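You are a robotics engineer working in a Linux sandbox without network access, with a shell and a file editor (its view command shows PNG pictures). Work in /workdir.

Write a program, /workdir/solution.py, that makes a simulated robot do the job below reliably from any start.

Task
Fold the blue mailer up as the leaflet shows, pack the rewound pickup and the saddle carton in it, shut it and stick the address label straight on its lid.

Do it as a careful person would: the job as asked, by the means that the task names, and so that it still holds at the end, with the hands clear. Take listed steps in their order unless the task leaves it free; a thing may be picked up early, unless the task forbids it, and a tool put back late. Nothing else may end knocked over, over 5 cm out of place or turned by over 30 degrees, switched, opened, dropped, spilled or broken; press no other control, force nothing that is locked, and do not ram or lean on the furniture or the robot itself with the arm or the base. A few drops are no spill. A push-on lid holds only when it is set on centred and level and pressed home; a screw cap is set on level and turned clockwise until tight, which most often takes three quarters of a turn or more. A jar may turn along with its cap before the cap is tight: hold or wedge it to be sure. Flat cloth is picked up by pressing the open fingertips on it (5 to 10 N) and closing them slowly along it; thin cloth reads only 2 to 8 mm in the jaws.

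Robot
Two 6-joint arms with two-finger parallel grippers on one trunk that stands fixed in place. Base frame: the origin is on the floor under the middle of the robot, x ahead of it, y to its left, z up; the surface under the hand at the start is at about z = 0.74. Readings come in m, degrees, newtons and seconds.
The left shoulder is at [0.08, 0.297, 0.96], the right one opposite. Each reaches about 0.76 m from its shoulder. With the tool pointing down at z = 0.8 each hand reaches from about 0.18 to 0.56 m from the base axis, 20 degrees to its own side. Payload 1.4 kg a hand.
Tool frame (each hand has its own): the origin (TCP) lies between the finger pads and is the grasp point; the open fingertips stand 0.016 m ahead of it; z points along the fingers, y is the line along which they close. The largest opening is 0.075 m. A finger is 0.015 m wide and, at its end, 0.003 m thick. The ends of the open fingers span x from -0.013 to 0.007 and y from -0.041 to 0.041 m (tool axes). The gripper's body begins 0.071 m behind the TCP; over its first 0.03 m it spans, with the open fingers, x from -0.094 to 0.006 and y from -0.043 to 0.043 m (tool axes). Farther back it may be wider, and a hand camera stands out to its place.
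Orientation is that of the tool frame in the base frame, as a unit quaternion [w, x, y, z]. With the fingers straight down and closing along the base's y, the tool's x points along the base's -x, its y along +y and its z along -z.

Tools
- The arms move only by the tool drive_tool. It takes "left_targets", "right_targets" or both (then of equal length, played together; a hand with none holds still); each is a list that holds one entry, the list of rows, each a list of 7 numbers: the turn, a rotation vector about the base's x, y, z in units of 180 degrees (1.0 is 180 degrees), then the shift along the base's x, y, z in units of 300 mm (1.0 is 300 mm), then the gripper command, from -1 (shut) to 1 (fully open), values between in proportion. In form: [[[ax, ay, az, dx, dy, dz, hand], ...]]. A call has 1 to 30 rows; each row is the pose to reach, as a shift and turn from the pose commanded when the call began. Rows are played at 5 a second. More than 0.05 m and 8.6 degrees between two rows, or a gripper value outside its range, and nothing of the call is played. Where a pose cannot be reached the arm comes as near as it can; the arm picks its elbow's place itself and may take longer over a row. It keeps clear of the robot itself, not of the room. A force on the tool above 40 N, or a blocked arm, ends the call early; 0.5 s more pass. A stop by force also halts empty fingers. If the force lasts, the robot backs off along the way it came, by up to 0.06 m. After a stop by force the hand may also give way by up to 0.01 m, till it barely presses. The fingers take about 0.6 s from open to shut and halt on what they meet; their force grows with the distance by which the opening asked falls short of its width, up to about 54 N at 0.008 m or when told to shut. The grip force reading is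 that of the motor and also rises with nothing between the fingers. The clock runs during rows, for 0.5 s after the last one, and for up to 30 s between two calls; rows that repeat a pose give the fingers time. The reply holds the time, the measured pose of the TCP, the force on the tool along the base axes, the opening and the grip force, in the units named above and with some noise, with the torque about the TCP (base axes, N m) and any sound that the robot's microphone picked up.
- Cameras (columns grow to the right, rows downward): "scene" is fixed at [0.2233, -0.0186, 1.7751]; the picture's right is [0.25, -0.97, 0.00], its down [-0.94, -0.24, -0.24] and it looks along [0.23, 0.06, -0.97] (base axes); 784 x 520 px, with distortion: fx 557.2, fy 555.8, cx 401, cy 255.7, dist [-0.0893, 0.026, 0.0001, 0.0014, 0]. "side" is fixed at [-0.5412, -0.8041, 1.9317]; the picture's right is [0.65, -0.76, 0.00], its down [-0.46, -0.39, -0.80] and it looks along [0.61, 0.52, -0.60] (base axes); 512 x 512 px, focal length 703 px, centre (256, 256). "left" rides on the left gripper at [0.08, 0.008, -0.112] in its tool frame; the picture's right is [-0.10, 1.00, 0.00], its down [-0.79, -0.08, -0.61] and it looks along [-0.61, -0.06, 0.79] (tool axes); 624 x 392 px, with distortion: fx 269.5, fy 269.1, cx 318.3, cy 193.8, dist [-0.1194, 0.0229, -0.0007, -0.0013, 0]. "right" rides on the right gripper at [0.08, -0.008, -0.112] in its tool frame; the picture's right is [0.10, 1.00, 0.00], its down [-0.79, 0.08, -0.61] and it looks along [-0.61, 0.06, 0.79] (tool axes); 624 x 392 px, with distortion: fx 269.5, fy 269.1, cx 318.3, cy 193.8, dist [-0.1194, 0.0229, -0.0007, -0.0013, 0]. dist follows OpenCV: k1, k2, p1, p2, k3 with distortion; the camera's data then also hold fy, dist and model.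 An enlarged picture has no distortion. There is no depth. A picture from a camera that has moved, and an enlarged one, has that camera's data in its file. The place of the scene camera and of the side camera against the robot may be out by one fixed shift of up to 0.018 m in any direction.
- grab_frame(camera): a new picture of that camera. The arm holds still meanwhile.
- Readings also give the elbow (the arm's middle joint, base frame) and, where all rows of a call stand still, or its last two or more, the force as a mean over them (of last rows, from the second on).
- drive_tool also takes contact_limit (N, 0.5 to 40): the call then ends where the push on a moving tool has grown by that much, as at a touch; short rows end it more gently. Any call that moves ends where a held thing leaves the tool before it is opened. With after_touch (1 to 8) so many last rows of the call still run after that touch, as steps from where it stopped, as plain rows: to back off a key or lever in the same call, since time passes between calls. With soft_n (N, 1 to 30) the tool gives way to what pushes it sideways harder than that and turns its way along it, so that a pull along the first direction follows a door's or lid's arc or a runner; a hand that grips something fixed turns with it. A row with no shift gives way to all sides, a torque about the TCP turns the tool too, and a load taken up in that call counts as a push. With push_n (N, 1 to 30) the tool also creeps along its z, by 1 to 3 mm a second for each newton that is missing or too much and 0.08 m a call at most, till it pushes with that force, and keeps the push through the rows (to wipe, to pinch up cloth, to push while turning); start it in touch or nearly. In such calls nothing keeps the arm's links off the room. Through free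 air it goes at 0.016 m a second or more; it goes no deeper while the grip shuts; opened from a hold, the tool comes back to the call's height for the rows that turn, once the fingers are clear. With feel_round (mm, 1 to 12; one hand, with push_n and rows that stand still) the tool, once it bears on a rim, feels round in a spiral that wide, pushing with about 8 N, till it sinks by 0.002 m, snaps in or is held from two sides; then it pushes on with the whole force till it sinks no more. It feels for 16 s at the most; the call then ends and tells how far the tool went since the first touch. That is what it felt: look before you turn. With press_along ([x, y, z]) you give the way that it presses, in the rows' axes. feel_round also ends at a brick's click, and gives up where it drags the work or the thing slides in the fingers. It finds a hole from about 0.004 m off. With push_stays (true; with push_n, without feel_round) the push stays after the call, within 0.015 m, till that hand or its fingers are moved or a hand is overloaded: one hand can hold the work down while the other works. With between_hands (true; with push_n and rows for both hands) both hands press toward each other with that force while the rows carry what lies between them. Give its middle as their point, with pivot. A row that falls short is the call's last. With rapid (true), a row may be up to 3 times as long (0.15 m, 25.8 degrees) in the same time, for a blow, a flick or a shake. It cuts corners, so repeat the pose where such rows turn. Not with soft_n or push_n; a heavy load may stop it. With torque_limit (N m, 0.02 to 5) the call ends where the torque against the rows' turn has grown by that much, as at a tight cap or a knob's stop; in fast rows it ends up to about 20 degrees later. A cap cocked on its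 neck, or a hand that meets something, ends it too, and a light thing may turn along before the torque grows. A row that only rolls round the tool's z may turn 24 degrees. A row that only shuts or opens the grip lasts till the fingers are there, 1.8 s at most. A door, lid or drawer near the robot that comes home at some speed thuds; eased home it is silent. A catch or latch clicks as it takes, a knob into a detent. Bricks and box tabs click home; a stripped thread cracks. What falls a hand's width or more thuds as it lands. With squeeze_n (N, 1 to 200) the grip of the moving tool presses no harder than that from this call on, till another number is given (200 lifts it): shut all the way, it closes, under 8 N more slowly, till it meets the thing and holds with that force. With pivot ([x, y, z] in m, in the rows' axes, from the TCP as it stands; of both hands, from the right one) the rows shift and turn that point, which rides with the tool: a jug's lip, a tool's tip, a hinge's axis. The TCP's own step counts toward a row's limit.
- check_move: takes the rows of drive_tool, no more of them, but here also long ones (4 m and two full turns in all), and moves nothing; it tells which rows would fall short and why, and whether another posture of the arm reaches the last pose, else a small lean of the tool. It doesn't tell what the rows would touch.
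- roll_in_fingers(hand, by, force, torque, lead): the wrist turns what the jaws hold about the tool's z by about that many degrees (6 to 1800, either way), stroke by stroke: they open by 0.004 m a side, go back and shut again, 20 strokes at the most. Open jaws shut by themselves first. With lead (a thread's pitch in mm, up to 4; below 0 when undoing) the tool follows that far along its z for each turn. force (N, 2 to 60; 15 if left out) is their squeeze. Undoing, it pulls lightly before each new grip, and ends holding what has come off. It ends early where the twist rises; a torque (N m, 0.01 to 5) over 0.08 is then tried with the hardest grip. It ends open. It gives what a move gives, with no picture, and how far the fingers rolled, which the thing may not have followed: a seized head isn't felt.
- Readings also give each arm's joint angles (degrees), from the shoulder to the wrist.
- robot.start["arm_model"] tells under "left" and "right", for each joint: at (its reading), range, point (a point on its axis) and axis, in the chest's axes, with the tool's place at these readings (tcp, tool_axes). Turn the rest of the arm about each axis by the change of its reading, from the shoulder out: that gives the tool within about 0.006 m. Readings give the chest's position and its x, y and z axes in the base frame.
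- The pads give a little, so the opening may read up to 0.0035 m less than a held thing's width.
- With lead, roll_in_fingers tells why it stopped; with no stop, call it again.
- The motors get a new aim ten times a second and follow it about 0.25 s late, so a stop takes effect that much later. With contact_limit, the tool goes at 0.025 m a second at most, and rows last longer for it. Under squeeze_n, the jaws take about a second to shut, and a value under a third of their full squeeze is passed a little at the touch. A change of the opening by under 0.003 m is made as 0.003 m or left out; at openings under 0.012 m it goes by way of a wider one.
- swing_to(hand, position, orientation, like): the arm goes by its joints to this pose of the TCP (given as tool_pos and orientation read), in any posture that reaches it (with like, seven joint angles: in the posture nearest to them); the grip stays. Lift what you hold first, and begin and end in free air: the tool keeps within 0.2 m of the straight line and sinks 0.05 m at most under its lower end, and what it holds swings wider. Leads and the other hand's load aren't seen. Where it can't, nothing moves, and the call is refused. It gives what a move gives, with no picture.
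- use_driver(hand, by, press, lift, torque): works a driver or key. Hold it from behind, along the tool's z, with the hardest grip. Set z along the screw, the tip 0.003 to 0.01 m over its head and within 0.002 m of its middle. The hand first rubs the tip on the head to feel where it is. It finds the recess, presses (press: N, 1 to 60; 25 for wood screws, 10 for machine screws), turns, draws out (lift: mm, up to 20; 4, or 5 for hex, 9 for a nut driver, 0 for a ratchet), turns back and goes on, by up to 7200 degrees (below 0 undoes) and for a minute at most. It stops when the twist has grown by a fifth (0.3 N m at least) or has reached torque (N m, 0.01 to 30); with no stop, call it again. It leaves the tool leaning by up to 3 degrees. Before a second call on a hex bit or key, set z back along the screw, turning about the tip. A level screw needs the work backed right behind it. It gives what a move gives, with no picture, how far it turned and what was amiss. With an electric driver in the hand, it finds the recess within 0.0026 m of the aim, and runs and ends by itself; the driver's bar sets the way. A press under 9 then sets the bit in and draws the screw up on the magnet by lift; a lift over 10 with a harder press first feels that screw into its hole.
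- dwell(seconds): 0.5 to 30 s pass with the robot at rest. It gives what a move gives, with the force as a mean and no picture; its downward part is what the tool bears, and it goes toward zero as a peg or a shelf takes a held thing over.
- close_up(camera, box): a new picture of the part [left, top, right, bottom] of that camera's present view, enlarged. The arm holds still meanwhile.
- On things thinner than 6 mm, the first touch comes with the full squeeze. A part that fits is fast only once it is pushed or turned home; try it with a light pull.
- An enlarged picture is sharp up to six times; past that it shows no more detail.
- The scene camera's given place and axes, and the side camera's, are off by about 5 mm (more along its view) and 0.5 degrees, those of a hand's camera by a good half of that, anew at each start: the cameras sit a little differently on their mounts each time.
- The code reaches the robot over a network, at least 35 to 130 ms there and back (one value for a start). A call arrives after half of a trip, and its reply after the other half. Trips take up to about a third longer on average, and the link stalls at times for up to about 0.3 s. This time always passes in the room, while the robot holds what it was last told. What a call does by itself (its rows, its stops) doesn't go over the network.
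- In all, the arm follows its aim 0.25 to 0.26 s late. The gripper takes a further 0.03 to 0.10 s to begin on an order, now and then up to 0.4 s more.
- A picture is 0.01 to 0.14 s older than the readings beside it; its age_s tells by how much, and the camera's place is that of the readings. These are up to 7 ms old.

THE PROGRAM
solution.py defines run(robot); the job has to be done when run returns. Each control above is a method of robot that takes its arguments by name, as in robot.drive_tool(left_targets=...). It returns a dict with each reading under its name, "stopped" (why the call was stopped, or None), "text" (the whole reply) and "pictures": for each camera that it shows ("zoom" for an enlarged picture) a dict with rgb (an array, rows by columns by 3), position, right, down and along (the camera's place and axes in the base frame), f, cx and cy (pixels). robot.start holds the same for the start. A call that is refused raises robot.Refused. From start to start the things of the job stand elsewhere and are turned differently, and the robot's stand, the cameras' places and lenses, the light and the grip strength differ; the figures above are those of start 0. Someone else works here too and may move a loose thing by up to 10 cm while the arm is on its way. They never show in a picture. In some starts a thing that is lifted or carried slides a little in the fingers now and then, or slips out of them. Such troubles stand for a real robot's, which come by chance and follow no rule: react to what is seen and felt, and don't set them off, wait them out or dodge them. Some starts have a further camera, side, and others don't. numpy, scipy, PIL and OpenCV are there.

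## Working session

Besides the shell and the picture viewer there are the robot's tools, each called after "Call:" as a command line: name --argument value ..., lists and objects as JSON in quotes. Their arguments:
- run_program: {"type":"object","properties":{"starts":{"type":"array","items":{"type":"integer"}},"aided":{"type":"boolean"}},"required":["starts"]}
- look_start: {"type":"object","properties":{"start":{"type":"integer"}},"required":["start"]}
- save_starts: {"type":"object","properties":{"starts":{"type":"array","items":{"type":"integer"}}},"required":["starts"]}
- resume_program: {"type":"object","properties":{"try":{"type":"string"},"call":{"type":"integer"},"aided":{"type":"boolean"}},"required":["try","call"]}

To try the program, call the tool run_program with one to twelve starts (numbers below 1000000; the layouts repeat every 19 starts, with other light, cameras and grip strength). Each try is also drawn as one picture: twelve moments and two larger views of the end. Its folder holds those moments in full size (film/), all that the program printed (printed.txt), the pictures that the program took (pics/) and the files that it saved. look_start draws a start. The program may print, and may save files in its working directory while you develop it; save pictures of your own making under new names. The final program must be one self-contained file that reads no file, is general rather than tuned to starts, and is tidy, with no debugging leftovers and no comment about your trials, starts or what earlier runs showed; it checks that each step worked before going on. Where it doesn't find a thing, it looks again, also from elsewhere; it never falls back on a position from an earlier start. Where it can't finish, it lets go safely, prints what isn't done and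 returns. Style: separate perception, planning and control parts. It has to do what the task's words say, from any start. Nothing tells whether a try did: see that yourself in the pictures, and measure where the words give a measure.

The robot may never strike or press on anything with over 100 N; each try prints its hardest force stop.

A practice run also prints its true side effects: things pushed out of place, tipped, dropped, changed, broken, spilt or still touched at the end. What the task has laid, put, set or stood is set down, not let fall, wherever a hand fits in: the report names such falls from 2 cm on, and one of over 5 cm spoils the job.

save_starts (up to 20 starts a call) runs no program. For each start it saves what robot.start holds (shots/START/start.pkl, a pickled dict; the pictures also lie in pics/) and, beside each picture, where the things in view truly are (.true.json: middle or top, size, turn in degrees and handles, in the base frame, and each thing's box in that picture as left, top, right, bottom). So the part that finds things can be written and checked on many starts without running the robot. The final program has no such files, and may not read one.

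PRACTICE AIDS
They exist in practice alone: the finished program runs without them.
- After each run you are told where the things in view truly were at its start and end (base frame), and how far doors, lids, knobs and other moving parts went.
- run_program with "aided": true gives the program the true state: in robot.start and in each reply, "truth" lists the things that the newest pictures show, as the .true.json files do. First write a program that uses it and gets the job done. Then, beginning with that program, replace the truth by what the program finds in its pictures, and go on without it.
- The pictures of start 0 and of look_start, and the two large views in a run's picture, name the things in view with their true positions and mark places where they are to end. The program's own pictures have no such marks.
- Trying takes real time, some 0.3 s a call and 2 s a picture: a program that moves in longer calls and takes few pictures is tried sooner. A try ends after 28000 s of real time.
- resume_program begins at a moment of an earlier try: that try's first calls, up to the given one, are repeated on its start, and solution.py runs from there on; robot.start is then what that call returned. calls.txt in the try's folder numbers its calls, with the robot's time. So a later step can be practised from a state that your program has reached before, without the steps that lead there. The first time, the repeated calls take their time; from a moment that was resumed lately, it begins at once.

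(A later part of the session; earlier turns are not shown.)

Call:
run_program --starts '[59,61,62,63,65,68,71,73,74,57]' --aided true

```text
start 59: the program ran to its end; ended at 1035 s after 420 calls; force stops 0; side effects: ret box right dust is still touched; picture: runs/112_start59/film.png
truly, at the start (base frame, m): blue mailer middle [0.294, 0.069, 0.741], turned -58.0 degrees; rewound pickup middle [0.482, 0.354, 0.748], turned -13.0 degrees; blue mailer inside top [0.297, 0.071, 0.743], turned -58.0 degrees; saddle carton middle [0.517, 0.279, 0.748], turned 140.0 degrees; address label middle [0.398, -0.275, 0.815], turned -72.0 degrees; blue mailer right front ear middle [0.281, -0.06, 0.741], turned to -0.0 degrees (shut 90.0, open 0.0); blue mailer front wall middle [0.226, 0.026, 0.741], turned to 0.0 degrees (shut 90.0, open 0.0); blue mailer right outer wall middle [0.353, -0.027, 0.741], turned to -0.0 degrees (shut 90.0, open 0.0); blue mailer right wall top middle [0.371, -0.054, 0.741], turned to -0.0 degrees (shut 90.0, open 0.0); blue mailer right inner wall middle [0.387, -0.081, 0.741], turned to -0.0 degrees (shut 90.0, open 0.0); blue mailer right back ear middle [0.415, 0.024, 0.741], turned to 0.0 degrees (shut 90.0, open 0.0); blue mailer back wall middle [0.363, 0.111, 0.741], turned to -0.0 degrees (shut 90.0, open 0.0); blue mailer left front ear middle [0.173, 0.114, 0.741], turned to -0.0 degrees (shut 90.0, open 0.0); blue mailer left back ear middle [0.307, 0.197, 0.741], turned to 0.0 degrees (shut 90.0, open 0.0); blue mailer left lid wing middle [0.381, 0.232, 0.741], turned to 0.0 degrees (shut 90.0, open 0.0); blue mailer left outer wall middle [0.235, 0.164, 0.741], turned to -0.0 degrees (shut 90.0,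 open 0.0)
truly, at the end (base frame, m): blue mailer middle [0.398, 0.186, 0.742], turned -98.0 degrees; rewound pickup middle [0.482, 0.354, 0.748], turned -13.0 degrees; blue mailer inside top [0.402, 0.186, 0.743], turned -98.0 degrees; saddle carton middle [0.583, 0.312, 0.748], turned 136.0 degrees; address label middle [0.398, -0.275, 0.815], turned -72.0 degrees; blue mailer right lid wing middle [0.437, 0.087, 0.85], turned to 3.5 degrees (shut 90.0, open 0.0); blue mailer left lid wing middle [0.464, 0.271, 0.85], turned to -1.5 degrees (shut 90.0, open 0.0); blue mailer left inner wall middle [0.416, 0.318, 0.783], turned to 71.6 degrees (shut 90.0, open 0.0); blue mailer left back ear middle [0.443, 0.272, 0.77], turned to 60.6 degrees (shut 90.0, open 0.0); blue mailer left front ear middle [0.358, 0.279, 0.777], turned to 72.8 degrees (shut 90.0, open 0.0); blue mailer right back ear middle [0.417, 0.1, 0.77], turned to 82.2 degrees (shut 90.0, open 0.0); blue mailer left outer wall middle [0.413, 0.297, 0.747], turned to 11.5 degrees (shut 90.0, open 0.0); blue mailer lid middle [0.451, 0.179, 0.849], turned to 4.4 degrees (shut 90.0, open 0.0); blue mailer left wall top middle [0.417, 0.328, 0.756], turned to 33.0 degrees (shut 90.0, open 0.0); blue mailer back wall middle [0.45, 0.179, 0.771], turned to 87.1 degrees (shut 90.0, open 0.0); blue mailer tuck flap middle [0.449, 0.179, 0.924], turned to -0.7 degrees (shut 90.0, open 0.0)
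truly, parts that move: blue mailer right front ear turns from 90 (shut) to 0 (open) degrees: -0 at the start, -0 to 155.4 on the way, 90.7 at the end; blue mailer front wall turns from 90 (shut) to 0 (open) degrees: 0 at the start, 0 to 96.9 on the way, 51 at the end; blue mailer right outer wall turns from 90 (shut) to 0 (open) degrees: -0 at the start, -1.6 to 5.9 on the way, 0.3 at the end; blue mailer right wall top turns from 90 (shut) to 0 (open) degrees: -0 at the start, -0.6 to 1 on the way, -0.3 at the end; blue mailer right inner wall turns from 90 (shut) to 0 (open) degrees: -0 at the start, -0 to 1.1 on the way, 0.4 at the end; blue mailer right back ear turns from 90 (shut) to 0 (open) degrees: 0 at the start, -3.4 to 141.7 on the way, 82.2 at the end; blue mailer back wall turns from 90 (shut) to 0 (open) degrees: -0 at the start, -0 to 99.3 on the way, 87.1 at the end; blue mailer left front ear turns from 90 (shut) to 0 (open) degrees: -0 at the start, -0 to 155 on the way, 72.8 at the end
get_ready:40 clear_table:48 raise_walls:147 fold_ears:263 FAILED roll_sides [420] Trouble('could not latch the left wall') 1035s

start 61: the program ran to its end; ended at 1376 s after 571 calls; force stops 1, the hardest at 40 N; side effects: none; picture: runs/112_start61/film.png
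truly, at the start (base frame, m): blue mailer middle [0.249, -0.065, 0.741], turned -64.0 degrees; rewound pickup middle [0.239, 0.236, 0.748], turned -141.0 degrees; blue mailer inside top [0.253, -0.063, 0.743], turned -64.0 degrees; saddle carton middle [0.41, 0.232, 0.748], turned 154.0 degrees; address label middle [0.377, -0.342, 0.815], turned -82.0 degrees; blue mailer right outer wall middle [0.299, -0.166, 0.741], turned to -0.0 degrees (shut 90.0, open 0.0); blue mailer right back ear middle [0.365, -0.122, 0.741], turned to 0.0 degrees (shut 90.0, open 0.0); blue mailer right wall top middle [0.313, -0.195, 0.741], turned to -0.0 degrees (shut 90.0, open 0.0); blue mailer back wall middle [0.321, -0.029, 0.741], turned to -0.0 degrees (shut 90.0, open 0.0); blue mailer right inner wall middle [0.327, -0.223, 0.741], turned to -0.0 degrees (shut 90.0, open 0.0); blue mailer right front ear middle [0.223, -0.192, 0.741], turned to -0.0 degrees (shut 90.0, open 0.0); blue mailer right lid wing middle [0.434, -0.078, 0.741], turned to 0.0 degrees (shut 90.0, open 0.0); blue mailer front wall middle [0.177, -0.101, 0.741], turned to 0.0 degrees (shut 90.0, open 0.0); blue mailer lid middle [0.392, 0.005, 0.741], turned to -0.0 degrees (shut 90.0, open 0.0); blue mailer left back ear middle [0.275, 0.062, 0.741], turned to 0.0 degrees (shut 90.0, open 0.0); blue mailer left outer wall middle [0.199, 0.036, 0.741], turned to -0.0 degrees (shut 90.0, open 0.0)
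truly, at the end (base frame, m): blue mailer middle [0.431, 0.105, 0.741], turned -79.0 degrees; rewound pickup middle [0.414, 0.096, 0.752], turned 102.0 degrees; blue mailer inside top [0.435, 0.106, 0.743], turned -79.0 degrees; saddle carton middle [0.447, 0.108, 0.751], turned 101.0 degrees; address label middle [0.436, 0.083, 0.799], turned -79.0 degrees; machine head middle [0.309, -0.491, 0.763], turned -86.0 degrees; label feeder middle [0.42, -0.335, 0.777], turned -82.0 degrees; machine head middle [0.309, -0.545, 0.763], turned -96.0 degrees; machine head middle [0.309, -0.595, 0.763], turned -87.0 degrees; machine head middle [0.309, -0.649, 0.763], turned -93.0 degrees; blue mailer left wall top middle [0.415, 0.183, 0.8], turned to 77.8 degrees (shut 90.0, open 0.0); blue mailer left front ear middle [0.386, 0.178, 0.769], turned to 89.5 degrees (shut 90.0, open 0.0); blue mailer left outer wall middle [0.415, 0.187, 0.771], turned to 89.6 degrees (shut 90.0, open 0.0); blue mailer left inner wall middle [0.416, 0.18, 0.773], turned to 101.4 degrees (shut 90.0, open 0.0); blue mailer left lid wing middle [0.418, 0.176, 0.776], turned to 89.0 degrees (shut 90.0, open 0.0); blue mailer left back ear middle [0.443, 0.189, 0.769], turned to 89.5 degrees (shut 90.0, open 0.0)
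truly, parts that move: blue mailer right outer wall turns from 90 (shut) to 0 (open) degrees: -0 at the start, -1.3 to 90.4 on the way, 89.6 at the end; blue mailer right back ear turns from 90 (shut) to 0 (open) degrees: 0 at the start, -3.2 to 147.7 on the way, 89.5 at the end; blue mailer right wall top turns from 90 (shut) to 0 (open) degrees: -0 at the start, -0 to 93 on the way, 80.8 at the end; blue mailer back wall turns from 90 (shut) to 0 (open) degrees: -0 at the start, -0 to 99.1 on the way, 91.2 at the end; blue mailer right inner wall turns from 90 (shut) to 0 (open) degrees: -0 at the start, -0 to 113.2 on the way, 98.4 at the end; blue mailer right front ear turns from 90 (shut) to 0 (open) degrees: -0 at the start, -10 to 148.4 on the way, 89.4 at the end; blue mailer right lid wing turns from 90 (shut) to 0 (open) degrees: 0 at the start, -1.1 to 153.3 on the way, 89.7 at the end; blue mailer front wall turns from 90 (shut) to 0 (open) degrees: 0 at the start, 0 to 139.6 on the way, 89.3 at the end
[75] fold the back: the fingers missed the card.
[268] fold the right front ear: the fingers missed the card.
get_ready:40 clear_table:56 raise_walls:156 fold_ears:305 roll_sides:389 pack:409 fold_flaps:517 shut_lid:540 label:568 finish:571 OK 1535s

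start 62: the program ran to its end; ended at 1202 s after 545 calls; force stops 0; side effects: none; picture: runs/112_start62/film.png
truly, at the start (base frame, m): blue mailer middle [0.334, 0.133, 0.741], turned -96.0 degrees; rewound pickup middle [0.461, 0.262, 0.748], turned -91.0 degrees; blue mailer inside top [0.337, 0.133, 0.743], turned -96.0 degrees; saddle carton middle [0.584, 0.284, 0.748], turned -14.0 degrees; address label middle [0.502, -0.212, 0.815], turned -93.0 degrees; blue mailer right inner wall middle [0.315, -0.042, 0.741], turned to -0.0 degrees (shut 90.0, open 0.0); blue mailer right wall top middle [0.318, -0.011, 0.741], turned to -0.0 degrees (shut 90.0, open 0.0); blue mailer right outer wall middle [0.322, 0.021, 0.741], turned to -0.0 degrees (shut 90.0, open 0.0); blue mailer right front ear middle [0.244, 0.04, 0.741], turned to -0.0 degrees (shut 90.0, open 0.0); blue mailer right back ear middle [0.401, 0.023, 0.741], turned to 0.0 degrees (shut 90.0, open 0.0); blue mailer front wall middle [0.254, 0.142, 0.741], turned to 0.0 degrees (shut 90.0, open 0.0); blue mailer left outer wall middle [0.346, 0.245, 0.741], turned to -0.0 degrees (shut 90.0, open 0.0); blue mailer left front ear middle [0.266, 0.243, 0.741], turned to -0.0 degrees (shut 90.0, open 0.0); blue mailer left wall top middle [0.349, 0.277, 0.741], turned to -0.0 degrees (shut 90.0, open 0.0); blue mailer left inner wall middle [0.352, 0.309, 0.741], turned to -0.0 degrees (shut 90.0, open 0.0); blue mailer back wall middle [0.414, 0.125, 0.741], turned to -0.0 degrees (shut 90.0, open 0.0)
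truly, at the end (base frame, m): blue mailer middle [0.397, 0.061, 0.741], turned -89.0 degrees; rewound pickup middle [0.386, 0.062, 0.751], turned -87.0 degrees; blue mailer inside top [0.401, 0.061, 0.743], turned -89.0 degrees; saddle carton middle [0.424, 0.061, 0.751], turned -89.0 degrees; address label middle [0.403, 0.037, 0.799], turned -90.0 degrees; machine head middle [0.36, -0.441, 0.763], turned -86.0 degrees; machine head middle [0.359, -0.495, 0.763], turned -96.0 degrees; machine head middle [0.36, -0.545, 0.763], turned -87.0 degrees; machine head middle [0.36, -0.598, 0.763], turned -93.0 degrees; ukulele neck middle [0.26, -0.652, 0.767], turned -90.0 degrees; bush nut middle [0.345, -0.675, 0.752], turned -90.0 degrees; neck stand middle [0.26, -0.668, 0.748], turned -90.0 degrees; bush washer middle [0.383, -0.675, 0.757], turned -90.0 degrees; blue mailer left wall top middle [0.395, 0.141, 0.8], turned to 78.5 degrees (shut 90.0, open 0.0); blue mailer left front ear middle [0.365, 0.14, 0.769], turned to 89.5 degrees (shut 90.0, open 0.0); blue mailer left outer wall middle [0.395, 0.144, 0.771], turned to 89.6 degrees (shut 90.0, open 0.0)
truly, parts that move: blue mailer right inner wall turns from 90 (shut) to 0 (open) degrees: -0 at the start, -0 to 111.6 on the way, 98.8 at the end; blue mailer right wall top turns from 90 (shut) to 0 (open) degrees: -0 at the start, -0 to 93.9 on the way, 80.4 at the end; blue mailer right outer wall turns from 90 (shut) to 0 (open) degrees: -0 at the start, -0 to 90.5 on the way, 89.6 at the end; blue mailer right front ear turns from 90 (shut) to 0 (open) degrees: -0 at the start, -11.3 to 156.7 on the way, 89.5 at the end; blue mailer right back ear turns from 90 (shut) to 0 (open) degrees: 0 at the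 start, -4.3 to 145.4 on the way, 89.5 at the end; blue mailer front wall turns from 90 (shut) to 0 (open) degrees: 0 at the start, 0 to 140.3 on the way, 89.3 at the end; blue mailer left outer wall turns from 90 (shut) to 0 (open) degrees: -0 at the start, -0.1 to 90.5 on the way, 89.6 at the end; blue mailer left front ear turns from 90 (shut) to 0 (open) degrees: -0 at the start, -11.3 to 153.9 on the way, 89.5 at the end
[49] set the pickup aside: the pickup was not where it had been.
[350] pack the carton: the carton slipped out of the fingers.
get_ready:40 clear_table:59 raise_walls:133 fold_ears:253 roll_sides:332 pack:370 fold_flaps:492 shut_lid:515 label:542 finish:545 OK 1088s

start 63: the program ran to its end; ended at 1225 s after 524 calls; force stops 0; side effects: none; picture: runs/112_start63/film.png
truly, at the start (base frame, m): blue mailer middle [0.386, -0.112, 0.741], turned -69.0 degrees; rewound pickup middle [0.363, 0.195, 0.748], turned -5.0 degrees; blue mailer inside top [0.39, -0.11, 0.743], turned -69.0 degrees; saddle carton middle [0.483, 0.137, 0.748], turned -30.0 degrees; address label middle [0.448, -0.36, 0.815], turned -127.0 degrees; blue mailer left inner wall middle [0.323, 0.053, 0.741], turned to -0.0 degrees (shut 90.0, open 0.0); blue mailer right front ear middle [0.349, -0.236, 0.741], turned to -0.0 degrees (shut 90.0, open 0.0); blue mailer left wall top middle [0.334, 0.023, 0.741], turned to -0.0 degrees (shut 90.0, open 0.0); blue mailer front wall middle [0.311, -0.141, 0.741], turned to 0.0 degrees (shut 90.0, open 0.0); blue mailer left outer wall middle [0.346, -0.007, 0.741], turned to -0.0 degrees (shut 90.0, open 0.0); blue mailer right outer wall middle [0.426, -0.217, 0.741], turned to -0.0 degrees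 (shut 90.0, open 0.0); blue mailer right wall top middle [0.438, -0.247, 0.741], turned to -0.0 degrees (shut 90.0, open 0.0); blue mailer left back ear middle [0.423, 0.012, 0.741], turned to 0.0 degrees (shut 90.0, open 0.0); blue mailer right inner wall middle [0.449, -0.277, 0.741], turned to -0.0 degrees (shut 90.0, open 0.0); blue mailer left front ear middle [0.276, -0.045, 0.741], turned to -0.0 degrees (shut 90.0, open 0.0); blue mailer right back ear middle [0.497, -0.179, 0.741], turned to 0.0 degrees (shut 90.0, open 0.0)
truly, at the end (base frame, m): blue mailer middle [0.451, 0.059, 0.741], turned -61.0 degrees; rewound pickup middle [0.438, 0.052, 0.751], turned -59.0 degrees; blue mailer inside top [0.455, 0.061, 0.743], turned -61.0 degrees; saddle carton middle [0.473, 0.068, 0.751], turned -61.0 degrees; address label middle [0.464, 0.038, 0.799], turned -61.0 degrees; label feeder middle [0.482, -0.386, 0.777], turned -127.0 degrees; machine head middle [0.409, -0.541, 0.763], turned -86.0 degrees; machine head middle [0.409, -0.595, 0.763], turned -96.0 degrees; machine head middle [0.409, -0.645, 0.763], turned -87.0 degrees; blue mailer left wall top middle [0.412, 0.129, 0.8], turned to 79.1 degrees (shut 90.0, open 0.0); machine head middle [0.409, -0.699, 0.763], turned -93.0 degrees; blue mailer left outer wall middle [0.411, 0.132, 0.771], turned to 89.6 degrees (shut 90.0, open 0.0); blue mailer left back ear middle [0.437, 0.143, 0.769], turned to 89.5 degrees (shut 90.0, open 0.0); blue mailer left inner wall middle [0.414, 0.126, 0.773], turned to 100.1 degrees (shut 90.0, open 0.0); blue mailer left lid wing middle [0.417, 0.123, 0.776], turned to 89.0 degrees (shut 90.0, open 0.0); blue mailer left front ear middle [0.387, 0.114, 0.769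], turned to 89.5 degrees (shut 90.0, open 0.0)
truly, parts that move: blue mailer left inner wall turns from 90 (shut) to 0 (open) degrees: -0 at the start, -0 to 107.5 on the way, 100.1 at the end; blue mailer right front ear turns from 90 (shut) to 0 (open) degrees: -0 at the start, -14 to 157.7 on the way, 89.5 at the end; blue mailer left wall top turns from 90 (shut) to 0 (open) degrees: -0 at the start, -0 to 80.2 on the way, 79.1 at the end; blue mailer front wall turns from 90 (shut) to 0 (open) degrees: 0 at the start, 0 to 141.5 on the way, 89.2 at the end; blue mailer left outer wall turns from 90 (shut) to 0 (open) degrees: -0 at the start, -0 to 90.5 on the way, 89.6 at the end; blue mailer right outer wall turns from 90 (shut) to 0 (open) degrees: -0 at the start, -0.1 to 90.5 on the way, 89.6 at the end; blue mailer right wall top turns from 90 (shut) to 0 (open) degrees: -0 at the start, -0 to 91.6 on the way, 80.8 at the end; blue mailer left back ear turns from 90 (shut) to 0 (open) degrees: 0 at the start, -5.5 to 147.3 on the way, 89.5 at the end
[47] set the carton aside: the carton was not where it had been.
get_ready:40 clear_table:65 raise_walls:137 fold_ears:260 roll_sides:336 pack:363 fold_flaps:469 shut_lid:493 label:521 finish:524 OK 1089s

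start 65: the program ran to its end; ended at 1390 s after 571 calls; force stops 0; side effects: none; picture: runs/112_start65/film.png
truly, at the start (base frame, m): blue mailer middle [0.258, -0.055, 0.741], turned -79.0 degrees; rewound pickup middle [0.235, 0.252, 0.748], turned 64.0 degrees; blue mailer inside top [0.262, -0.054, 0.743], turned -79.0 degrees; saddle carton middle [0.401, 0.166, 0.748], turned -123.0 degrees; address label middle [0.43, -0.236, 0.815], turned -83.0 degrees; blue mailer right back ear middle [0.355, -0.14, 0.741], turned to 0.0 degrees (shut 90.0, open 0.0); blue mailer back wall middle [0.338, -0.039, 0.741], turned to -0.0 degrees (shut 90.0, open 0.0); blue mailer right outer wall middle [0.28, -0.165, 0.741], turned to -0.0 degrees (shut 90.0, open 0.0); blue mailer right wall top middle [0.286, -0.197, 0.741], turned to -0.0 degrees (shut 90.0, open 0.0); blue mailer right lid wing middle [0.433, -0.116, 0.741], turned to 0.0 degrees (shut 90.0, open 0.0); blue mailer lid middle [0.415, -0.025, 0.741], turned to -0.0 degrees (shut 90.0, open 0.0); blue mailer left back ear middle [0.317, 0.061, 0.741], turned to 0.0 degrees (shut 90.0, open 0.0); blue mailer right inner wall middle [0.292, -0.228, 0.741], turned to -0.0 degrees (shut 90.0, open 0.0); blue mailer left lid wing middle [0.398, 0.067, 0.741], turned to 0.0 degrees (shut 90.0, open 0.0); blue mailer right front ear middle [0.2, -0.17, 0.741], turned to -0.0 degrees (shut 90.0, open 0.0); blue mailer front wall middle [0.18, -0.07, 0.741], turned to 0.0 degrees (shut 90.0, open 0.0)
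truly, at the end (base frame, m): blue mailer middle [0.387, 0.14, 0.741], turned -70.0 degrees; rewound pickup middle [0.377, 0.134, 0.751], turned -68.0 degrees; blue mailer inside top [0.391, 0.141, 0.743], turned -70.0 degrees; saddle carton middle [0.414, 0.146, 0.751], turned -70.0 degrees; address label middle [0.399, 0.117, 0.799], turned -71.0 degrees; machine head middle [0.309, -0.491, 0.763], turned -86.0 degrees; machine head middle [0.309, -0.545, 0.763], turned -96.0 degrees; blue mailer left wall top middle [0.36, 0.216, 0.8], turned to 79.8 degrees (shut 90.0, open 0.0); machine head middle [0.309, -0.595, 0.763], turned -87.0 degrees; blue mailer left outer wall middle [0.359, 0.219, 0.771], turned to 89.6 degrees (shut 90.0, open 0.0); blue mailer left inner wall middle [0.362, 0.212, 0.773], turned to 99.3 degrees (shut 90.0, open 0.0); blue mailer left lid wing middle [0.364, 0.209, 0.776], turned to 89.0 degrees (shut 90.0, open 0.0); blue mailer left back ear middle [0.387, 0.225, 0.769], turned to 89.5 degrees (shut 90.0, open 0.0); blue mailer left front ear middle [0.333, 0.206, 0.769], turned to 89.5 degrees (shut 90.0, open 0.0); machine head middle [0.309, -0.649, 0.763], turned -93.0 degrees; label feeder middle [0.473, -0.231, 0.777], turned -83.0 degrees
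truly, parts that move: blue mailer right back ear turns from 90 (shut) to 0 (open) degrees: 0 at the start, -3 to 145.3 on the way, 89.5 at the end; blue mailer back wall turns from 90 (shut) to 0 (open) degrees: -0 at the start, -0.1 to 97.8 on the way, 91.2 at the end; blue mailer right outer wall turns from 90 (shut) to 0 (open) degrees: -0 at the start, -1.1 to 90.5 on the way, 89.6 at the end; blue mailer right wall top turns from 90 (shut) to 0 (open) degrees: -0 at the start, -0 to 92.6 on the way, 79.8 at the end; blue mailer right lid wing turns from 90 (shut) to 0 (open) degrees: 0 at the start, -0.1 to 149.3 on the way, 89 at the end; blue mailer lid turns from 90 (shut) to 0 (open) degrees: -0 at the start, -4 to 91.5 on the way, 91.4 at the end; blue mailer left back ear turns from 90 (shut) to 0 (open) degrees: 0 at the start, -0.7 to 150.1 on the way, 89.5 at the end; blue mailer right inner wall turns from 90 (shut) to 0 (open) degrees: -0 at the start, -0 to 113 on the way, 99.4 at the end
get_ready:40 clear_table:48 raise_walls:149 fold_ears:276 roll_sides:382 pack:409 fold_flaps:516 shut_lid:540 label:568 finish:571 OK 1452s

start 68: the program ran to its end; ended at 1277 s after 560 calls; force stops 0; side effects: none; picture: runs/112_start68/film.png
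truly, at the start (base frame, m): blue mailer middle [0.271, -0.125, 0.741], turned -92.0 degrees; rewound pickup middle [0.471, 0.079, 0.748], turned -150.0 degrees; blue mailer inside top [0.275, -0.125, 0.743], turned -92.0 degrees; saddle carton middle [0.316, 0.155, 0.748], turned 56.0 degrees; address label middle [0.349, -0.418, 0.815], turned -95.0 degrees; blue mailer left wall top middle [0.275, 0.02, 0.741], turned to -0.0 degrees (shut 90.0, open 0.0); blue mailer left inner wall middle [0.276, 0.051, 0.741], turned to -0.0 degrees (shut 90.0, open 0.0); blue mailer left outer wall middle [0.274, -0.012, 0.741], turned to -0.0 degrees (shut 90.0, open 0.0); label feeder middle [0.392, -0.421, 0.777], turned -95.0 degrees; blue mailer left front ear middle [0.195, -0.02, 0.741], turned to -0.0 degrees (shut 90.0, open 0.0); blue mailer right inner wall middle [0.265, -0.301, 0.741], turned to -0.0 degrees (shut 90.0, open 0.0); blue mailer right wall top middle [0.266, -0.27, 0.741], turned to -0.0 degrees (shut 90.0, open 0.0); blue mailer left back ear middle [0.353, -0.025, 0.741], turned to 0.0 degrees (shut 90.0, open 0.0); blue mailer right back ear middle [0.346, -0.23, 0.741], turned to 0.0 degrees (shut 90.0, open 0.0); blue mailer right outer wall middle [0.267, -0.237, 0.741], turned to -0.0 degrees (shut 90.0, open 0.0); blue mailer right lid wing middle [0.427, -0.223, 0.741], turned to 0.0 degrees (shut 90.0, open 0.0)
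truly, at the end (base frame, m): blue mailer middle [0.423, 0.039, 0.741], turned -51.0 degrees; rewound pickup middle [0.409, 0.023, 0.752], turned 131.0 degrees; blue mailer inside top [0.426, 0.042, 0.743], turned -51.0 degrees; saddle carton middle [0.44, 0.049, 0.751], turned 131.0 degrees; address label middle [0.436, 0.025, 0.799], turned -51.0 degrees; label feeder middle [0.392, -0.421, 0.777], turned -95.0 degrees; machine head middle [0.309, -0.591, 0.763], turned -86.0 degrees; machine head middle [0.309, -0.645, 0.763], turned -96.0 degrees; machine head middle [0.309, -0.695, 0.763], turned -87.0 degrees; blue mailer left wall top middle [0.372, 0.101, 0.8], turned to 80.1 degrees (shut 90.0, open 0.0); blue mailer left back ear middle [0.394, 0.119, 0.769], turned to 89.5 degrees (shut 90.0, open 0.0); blue mailer left outer wall middle [0.37, 0.104, 0.771], turned to 89.6 degrees (shut 90.0, open 0.0); blue mailer left inner wall middle [0.374, 0.098, 0.772], turned to 99.1 degrees (shut 90.0, open 0.0); blue mailer left lid wing middle [0.378, 0.096, 0.776], turned to 89.0 degrees (shut 90.0, open 0.0); machine head middle [0.309, -0.749, 0.763], turned -93.0 degrees; blue mailer left front ear middle [0.349, 0.082, 0.769], turned to 89.5 degrees (shut 90.0, open 0.0)
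truly, parts that move: blue mailer left wall top turns from 90 (shut) to 0 (open) degrees: -0 at the start, -0 to 81.6 on the way, 80.1 at the end; blue mailer left inner wall turns from 90 (shut) to 0 (open) degrees: -0 at the start, -0 to 110.3 on the way, 99.1 at the end; blue mailer left outer wall turns from 90 (shut) to 0 (open) degrees: -0 at the start, -0 to 90.5 on the way, 89.6 at the end; blue mailer left front ear turns from 90 (shut) to 0 (open) degrees: -0 at the start, -9.6 to 157.4 on the way, 89.5 at the end; blue mailer right inner wall turns from 90 (shut) to 0 (open) degrees: -0 at the start, -0 to 111 on the way, 98.9 at the end; blue mailer right wall top turns from 90 (shut) to 0 (open) degrees: -0 at the start, -0 to 91.6 on the way, 80.3 at the end; blue mailer left back ear turns from 90 (shut) to 0 (open) degrees: 0 at the start, -4 to 145 on the way, 89.5 at the end; blue mailer right back ear turns from 90 (shut) to 0 (open) degrees: 0 at the start, -2.9 to 151.1 on the way, 89.5 at the end
[343] pack the carton: the carton was not where it had been.
get_ready:40 clear_table:56 raise_walls:125 fold_ears:248 roll_sides:335 pack:370 fold_flaps:493 shut_lid:527 label:557 finish:560 OK 2177s

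start 71: the program ran to its end; ended at 814 s after 318 calls; force stops 0; side effects: none; picture: runs/112_start71/film.png
truly, at the start (base frame, m): blue mailer middle [0.235, -0.054, 0.741], turned -108.0 degrees; rewound pickup middle [0.215, 0.17, 0.748], turned -7.0 degrees; blue mailer inside top [0.239, -0.055, 0.743], turned -108.0 degrees; saddle carton middle [0.446, 0.203, 0.748], turned 12.0 degrees; address label middle [0.396, -0.363, 0.815], turned -69.0 degrees; blue mailer left inner wall middle [0.29, 0.114, 0.741], turned to -0.0 degrees (shut 90.0, open 0.0); blue mailer right lid wing middle [0.358, -0.192, 0.741], turned to 0.0 degrees (shut 90.0, open 0.0); blue mailer left wall top middle [0.28, 0.084, 0.741], turned to -0.0 degrees (shut 90.0, open 0.0); blue mailer left outer wall middle [0.27, 0.053, 0.741], turned to -0.0 degrees (shut 90.0, open 0.0); blue mailer left back ear middle [0.342, 0.019, 0.741], turned to 0.0 degrees (shut 90.0, open 0.0); label feeder middle [0.436, -0.348, 0.777], turned -69.0 degrees; blue mailer right back ear middle [0.278, -0.176, 0.741], turned to 0.0 degrees (shut 90.0, open 0.0); blue mailer lid middle [0.386, -0.103, 0.741], turned to -0.0 degrees (shut 90.0, open 0.0); blue mailer left front ear middle [0.192, 0.068, 0.741], turned to -0.0 degrees (shut 90.0, open 0.0); blue mailer tuck flap middle [0.458, -0.127, 0.741], turned to -0.0 degrees (shut 90.0, open 0.0); blue mailer left lid wing middle [0.416, -0.015, 0.741], turned to 0.0 degrees (shut 90.0, open 0.0)
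truly, at the end (base frame, m): blue mailer middle [0.364, -0.008, 0.742], turned -113.0 degrees; rewound pickup middle [0.584, 0.238, 0.748], turned 90.0 degrees; blue mailer inside top [0.368, -0.01, 0.743], turned -113.0 degrees; saddle carton middle [0.506, 0.233, 0.748], turned 0.0 degrees; address label middle [0.396, -0.363, 0.815], turned -69.0 degrees; label feeder middle [0.436, -0.348, 0.777], turned -69.0 degrees; machine head middle [0.309, -0.541, 0.763], turned -86.0 degrees; machine head middle [0.309, -0.595, 0.763], turned -96.0 degrees; machine head middle [0.309, -0.645, 0.763], turned -87.0 degrees; blue mailer right inner wall middle [0.295, -0.17, 0.742], turned to 0.1 degrees (shut 90.0, open 0.0); machine head middle [0.309, -0.699, 0.763], turned -93.0 degrees; blue mailer right wall top middle [0.307, -0.141, 0.742], turned to 0.2 degrees (shut 90.0, open 0.0); blue mailer left front ear middle [0.331, 0.114, 0.752], turned to 29.1 degrees (shut 90.0, open 0.0); blue mailer left inner wall middle [0.434, 0.154, 0.742], turned to -0.0 degrees (shut 90.0, open 0.0); blue mailer right back ear middle [0.397, -0.134, 0.742], turned to 0.8 degrees (shut 90.0, open 0.0); blue mailer right outer wall middle [0.32, -0.112, 0.742], turned to 0.1 degrees (shut 90.0, open 0.0)
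truly, parts that move: blue mailer left inner wall turns from 90 (shut) to 0 (open) degrees: -0 at the start, -0 to -0 on the way, -0 at the end; blue mailer right lid wing turns from 90 (shut) to 0 (open) degrees: 0 at the start, 0 to 0 on the way, 0 at the end; blue mailer left wall top turns from 90 (shut) to 0 (open) degrees: -0 at the start, -0 to -0 on the way, -0 at the end; blue mailer left outer wall turns from 90 (shut) to 0 (open) degrees: -0 at the start, -0.1 to 0.2 on the way, 0 at the end; blue mailer left back ear turns from 90 (shut) to 0 (open) degrees: 0 at the start, 0 to 45.5 on the way, 21.7 at the end; blue mailer right back ear turns from 90 (shut) to 0 (open) degrees: 0 at the start, 0 to 1.2 on the way, 0.8 at the end; blue mailer lid turns from 90 (shut) to 0 (open) degrees: -0 at the start, -0 to 8.5 on the way, 0 at the end; blue mailer left front ear turns from 90 (shut) to 0 (open) degrees: -0 at the start, -0 to 46.7 on the way, 29.1 at the end
[122] fold the back: no place for the mailer where the card can be reached.
[170] fold the back: no place for the mailer where the card can be reached.
[218] fold the back: no place for the mailer where the card can be reached.
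[266] fold the back: no place for the mailer where the card can be reached.
[314] fold the back: no place for the mailer where the card can be reached.
get_ready:40 clear_table:57 FAILED raise_walls [318] Trouble('could not fold the back') 820s

start 73: the program ran to its end; ended at 1126 s after 508 calls; force stops 0; side effects: none; picture: runs/112_start73/film.png
truly, at the start (base frame, m): blue mailer middle [0.361, -0.071, 0.741], turned -62.0 degrees; rewound pickup middle [0.431, 0.227, 0.748], turned -179.0 degrees; blue mailer inside top [0.364, -0.069, 0.743], turned -62.0 degrees; saddle carton middle [0.319, 0.273, 0.748], turned -17.0 degrees; address label middle [0.531, -0.311, 0.815], turned -76.0 degrees; blue mailer left back ear middle [0.382, 0.056, 0.741], turned to 0.0 degrees (shut 90.0, open 0.0); blue mailer left inner wall middle [0.277, 0.084, 0.741], turned to -0.0 degrees (shut 90.0, open 0.0); blue mailer left lid wing middle [0.457, 0.086, 0.741], turned to 0.0 degrees (shut 90.0, open 0.0); blue mailer left wall top middle [0.292, 0.056, 0.741], turned to -0.0 degrees (shut 90.0, open 0.0); blue mailer left outer wall middle [0.307, 0.028, 0.741], turned to -0.0 degrees (shut 90.0, open 0.0); blue mailer front wall middle [0.29, -0.109, 0.741], turned to 0.0 degrees (shut 90.0, open 0.0); blue mailer right front ear middle [0.339, -0.199, 0.741], turned to -0.0 degrees (shut 90.0, open 0.0); blue mailer right outer wall middle [0.414, -0.171, 0.741], turned to -0.0 degrees (shut 90.0, open 0.0); blue mailer right wall top middle [0.429, -0.199, 0.741], turned to -0.0 degrees (shut 90.0, open 0.0); blue mailer left front ear middle [0.242, -0.018, 0.741], turned to -0.0 degrees (shut 90.0, open 0.0); blue mailer back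 wall middle [0.432, -0.033, 0.741], turned to -0.0 degrees (shut 90.0, open 0.0)
truly, at the end (base frame, m): blue mailer middle [0.391, -0.062, 0.741], turned -82.0 degrees; rewound pickup middle [0.374, -0.067, 0.751], turned 97.0 degrees; blue mailer inside top [0.395, -0.062, 0.743], turned -82.0 degrees; saddle carton middle [0.41, -0.06, 0.751], turned -82.0 degrees; address label middle [0.393, -0.084, 0.799], turned -82.0 degrees; machine head middle [0.409, -0.491, 0.763], turned -86.0 degrees; machine head middle [0.409, -0.545, 0.763], turned -96.0 degrees; machine head middle [0.409, -0.595, 0.763], turned -87.0 degrees; machine head middle [0.409, -0.649, 0.763], turned -93.0 degrees; ukulele neck middle [0.31, -0.702, 0.767], turned -90.0 degrees; blue mailer right wall top middle [0.402, -0.142, 0.8], turned to 80.5 degrees (shut 90.0, open 0.0); blue mailer right front ear middle [0.373, -0.146, 0.769], turned to 89.4 degrees (shut 90.0, open 0.0); label feeder middle [0.573, -0.301, 0.777], turned -76.0 degrees; neck stand middle [0.31, -0.718, 0.748], turned -90.0 degrees; blue mailer right outer wall middle [0.402, -0.145, 0.771], turned to 89.6 degrees (shut 90.0, open 0.0); blue mailer right inner wall middle [0.401, -0.138, 0.772], turned to 98.7 degrees (shut 90.0, open 0.0)
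truly, parts that move: blue mailer left back ear turns from 90 (shut) to 0 (open) degrees: 0 at the start, -5.3 to 143.5 on the way, 89.5 at the end; blue mailer left inner wall turns from 90 (shut) to 0 (open) degrees: -0 at the start, -0 to 111 on the way, 101.1 at the end; blue mailer left lid wing turns from 90 (shut) to 0 (open) degrees: 0 at the start, 0 to 150.4 on the way, 89 at the end; blue mailer left wall top turns from 90 (shut) to 0 (open) degrees: -0 at the start, -0 to 79.9 on the way, 78 at the end; blue mailer left outer wall turns from 90 (shut) to 0 (open) degrees: -0 at the start, -0 to 90.5 on the way, 89.6 at the end; blue mailer front wall turns from 90 (shut) to 0 (open) degrees: 0 at the start, 0 to 139.2 on the way, 89.3 at the end; blue mailer right front ear turns from 90 (shut) to 0 (open) degrees: -0 at the start, -9.1 to 154.5 on the way, 89.4 at the end; blue mailer right outer wall turns from 90 (shut) to 0 (open) degrees: -0 at the start, -0.1 to 90.4 on the way, 89.6 at the end
get_ready:40 clear_table:56 raise_walls:119 fold_ears:246 roll_sides:326 pack:350 fold_flaps:452 shut_lid:476 label:504 finish:508 OK 995s

start 74: the program ran to its end; ended at 1398 s after 611 calls; force stops 0; side effects: none; picture: runs/112_start74/film.png
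truly, at the start (base frame, m): blue mailer middle [0.303, -0.025, 0.741], turned -128.0 degrees; rewound pickup middle [0.489, 0.219, 0.748], turned 11.0 degrees; blue mailer inside top [0.306, -0.028, 0.743], turned -128.0 degrees; saddle carton middle [0.533, 0.124, 0.748], turned -135.0 degrees; address label middle [0.324, -0.438, 0.815], turned -97.0 degrees; blue mailer right lid wing middle [0.371, -0.197, 0.741], turned to 0.0 degrees (shut 90.0, open 0.0); blue mailer right back ear middle [0.302, -0.155, 0.741], turned to 0.0 degrees (shut 90.0, open 0.0); blue mailer lid middle [0.428, -0.124, 0.741], turned to -0.0 degrees (shut 90.0, open 0.0); blue mailer back wall middle [0.366, -0.075, 0.741], turned to -0.0 degrees (shut 90.0, open 0.0); blue mailer front wall middle [0.239, 0.024, 0.741], turned to 0.0 degrees (shut 90.0, open 0.0); blue mailer left front ear middle [0.304, 0.104, 0.741], turned to -0.0 degrees (shut 90.0, open 0.0); blue mailer right outer wall middle [0.233, -0.114, 0.741], turned to -0.0 degrees (shut 90.0, open 0.0); blue mailer right wall top middle [0.213, -0.139, 0.741], turned to -0.0 degrees (shut 90.0, open 0.0); blue mailer tuck flap middle [0.487, -0.17, 0.741], turned to -0.0 degrees (shut 90.0, open 0.0); blue mailer right inner wall middle [0.194, -0.164, 0.741], turned to -0.0 degrees (shut 90.0, open 0.0); blue mailer left outer wall middle [0.372, 0.063, 0.741], turned to -0.0 degrees (shut 90.0, open 0.0)
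truly, at the end (base frame, m): blue mailer middle [0.398, 0.019, 0.741], turned -60.0 degrees; rewound pickup middle [0.385, 0.007, 0.752], turned -60.0 degrees; blue mailer inside top [0.402, 0.021, 0.743], turned -60.0 degrees; saddle carton middle [0.415, 0.024, 0.751], turned 120.0 degrees; address label middle [0.41, -0.001, 0.799], turned -61.0 degrees; label feeder middle [0.367, -0.443, 0.777], turned -97.0 degrees; machine head middle [0.359, -0.591, 0.763], turned -86.0 degrees; machine head middle [0.359, -0.645, 0.763], turned -96.0 degrees; machine head middle [0.359, -0.695, 0.763], turned -87.0 degrees; blue mailer left wall top middle [0.359, 0.088, 0.8], turned to 78.0 degrees (shut 90.0, open 0.0); blue mailer left back ear middle [0.383, 0.102, 0.769], turned to 89.5 degrees (shut 90.0, open 0.0); machine head middle [0.359, -0.749, 0.763], turned -93.0 degrees; blue mailer left outer wall middle [0.357, 0.091, 0.771], turned to 89.6 degrees (shut 90.0, open 0.0); blue mailer left inner wall middle [0.36, 0.085, 0.773], turned to 101.1 degrees (shut 90.0, open 0.0); blue mailer left lid wing middle [0.363, 0.082, 0.776], turned to 89.0 degrees (shut 90.0, open 0.0); blue mailer left front ear middle [0.333, 0.074, 0.769], turned to 89.5 degrees (shut 90.0, open 0.0)
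truly, parts that move: blue mailer right lid wing turns from 90 (shut) to 0 (open) degrees: 0 at the start, -0.1 to 152.6 on the way, 89.3 at the end; blue mailer right back ear turns from 90 (shut) to 0 (open) degrees: 0 at the start, -3.2 to 147.2 on the way, 89.5 at the end; blue mailer lid turns from 90 (shut) to 0 (open) degrees: -0 at the start, -11.9 to 91.5 on the way, 91.5 at the end; blue mailer back wall turns from 90 (shut) to 0 (open) degrees: -0 at the start, -0.4 to 98.3 on the way, 91.2 at the end; blue mailer front wall turns from 90 (shut) to 0 (open) degrees: 0 at the start, 0 to 140.1 on the way, 89.3 at the end; blue mailer left front ear turns from 90 (shut) to 0 (open) degrees: -0 at the start, -11 to 163.7 on the way, 89.5 at the end; blue mailer right outer wall turns from 90 (shut) to 0 (open) degrees: -0 at the start, -0.1 to 90.5 on the way, 89.6 at the end; blue mailer right wall top turns from 90 (shut) to 0 (open) degrees: -0 at the start, -0 to 88.2 on the way, 79.9 at the end
get_ready:52 clear_table:60 raise_walls:135 fold_ears:262 roll_sides:366 pack:386 fold_flaps:548 shut_lid:578 label:608 finish:611 OK 1222s

start 57: the program ran to its end; ended at 1031 s after 414 calls; force stops 0; side effects: none; picture: runs/112_start57/film.png
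truly, at the start (base frame, m): blue mailer middle [0.357, 0.103, 0.741], turned -51.0 degrees; rewound pickup middle [0.392, 0.374, 0.748], turned -167.0 degrees; blue mailer inside top [0.36, 0.105, 0.743], turned -51.0 degrees; saddle carton middle [0.595, 0.366, 0.748], turned 119.0 degrees; address label middle [0.498, -0.269, 0.815], turned -68.0 degrees; blue mailer right front ear middle [0.36, -0.027, 0.741], turned to -0.0 degrees (shut 90.0, open 0.0); blue mailer front wall middle [0.295, 0.052, 0.741], turned to 0.0 degrees (shut 90.0, open 0.0); blue mailer left inner wall middle [0.246, 0.24, 0.741], turned to -0.0 degrees (shut 90.0, open 0.0); blue mailer left wall top middle [0.266, 0.215, 0.741], turned to -0.0 degrees (shut 90.0, open 0.0); blue mailer right outer wall middle [0.428, 0.015, 0.741], turned to -0.0 degrees (shut 90.0, open 0.0); blue mailer left outer wall middle [0.286, 0.19, 0.741], turned to -0.0 degrees (shut 90.0, open 0.0); blue mailer left back ear middle [0.354, 0.232, 0.741], turned to 0.0 degrees (shut 90.0, open 0.0); blue mailer left front ear middle [0.231, 0.132, 0.741], turned to -0.0 degrees (shut 90.0, open 0.0); blue mailer right wall top middle [0.448, -0.01, 0.741], turned to -0.0 degrees (shut 90.0, open 0.0); blue mailer right inner wall middle [0.468, -0.034, 0.741], turned to -0.0 degrees (shut 90.0, open 0.0); blue mailer left lid wing middle [0.423, 0.276, 0.741], turned to 0.0 degrees (shut 90.0, open 0.0)
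truly, at the end (base frame, m): blue mailer middle [0.441, 0.06, 0.741], turned -70.0 degrees; rewound pickup middle [0.458, 0.398, 0.748], turned -179.0 degrees; blue mailer inside top [0.445, 0.062, 0.743], turned -70.0 degrees; saddle carton middle [0.595, 0.366, 0.748], turned 119.0 degrees; address label middle [0.498, -0.269, 0.815], turned -68.0 degrees; blue mailer left lid wing middle [0.459, 0.166, 0.85], turned to 0.1 degrees (shut 90.0, open 0.0); blue mailer left back ear middle [0.442, 0.146, 0.769], turned to 89.5 degrees (shut 90.0, open 0.0); machine head middle [0.409, -0.445, 0.763], turned -96.0 degrees; machine head middle [0.41, -0.391, 0.763], turned -86.0 degrees; machine head middle [0.41, -0.495, 0.763], turned -87.0 degrees; blue mailer left wall top middle [0.414, 0.136, 0.8], turned to 78.6 degrees (shut 90.0, open 0.0); blue mailer left outer wall middle [0.413, 0.139, 0.771], turned to 89.6 degrees (shut 90.0, open 0.0); blue mailer left inner wall middle [0.415, 0.132, 0.773], turned to 100.5 degrees (shut 90.0, open 0.0); machine head middle [0.41, -0.548, 0.763], turned -93.0 degrees; ukulele neck middle [0.31, -0.602, 0.767], turned -90.0 degrees; blue mailer lid middle [0.491, 0.078, 0.849], turned to -0.3 degrees (shut 90.0, open 0.0)
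truly, parts that move: blue mailer right front ear turns from 90 (shut) to 0 (open) degrees: -0 at the start, -9.2 to 160.3 on the way, 89.4 at the end; blue mailer front wall turns from 90 (shut) to 0 (open) degrees: 0 at the start, -0.5 to 138.5 on the way, 89.3 at the end; blue mailer left inner wall turns from 90 (shut) to 0 (open) degrees: -0 at the start, -0 to 111.2 on the way, 100.5 at the end; blue mailer left wall top turns from 90 (shut) to 0 (open) degrees: -0 at the start, -0 to 80.3 on the way, 78.6 at the end; blue mailer right outer wall turns from 90 (shut) to 0 (open) degrees: -0 at the start, -0.4 to 90.5 on the way, 89.6 at the end; blue mailer left outer wall turns from 90 (shut) to 0 (open) degrees: -0 at the start, -0 to 90.4 on the way, 89.6 at the end; blue mailer left back ear turns from 90 (shut) to 0 (open) degrees: 0 at the start, -6 to 134.4 on the way, 89.5 at the end; blue mailer left front ear turns from 90 (shut) to 0 (open) degrees: -0 at the start, -7.7 to 153.9 on the way, 89.5 at the end
get_ready:40 clear_table:48 raise_walls:148 fold_ears:281 roll_sides:400 FAILED pack [414] Trouble("a pose is out of the left arm's reach") 1037s
```

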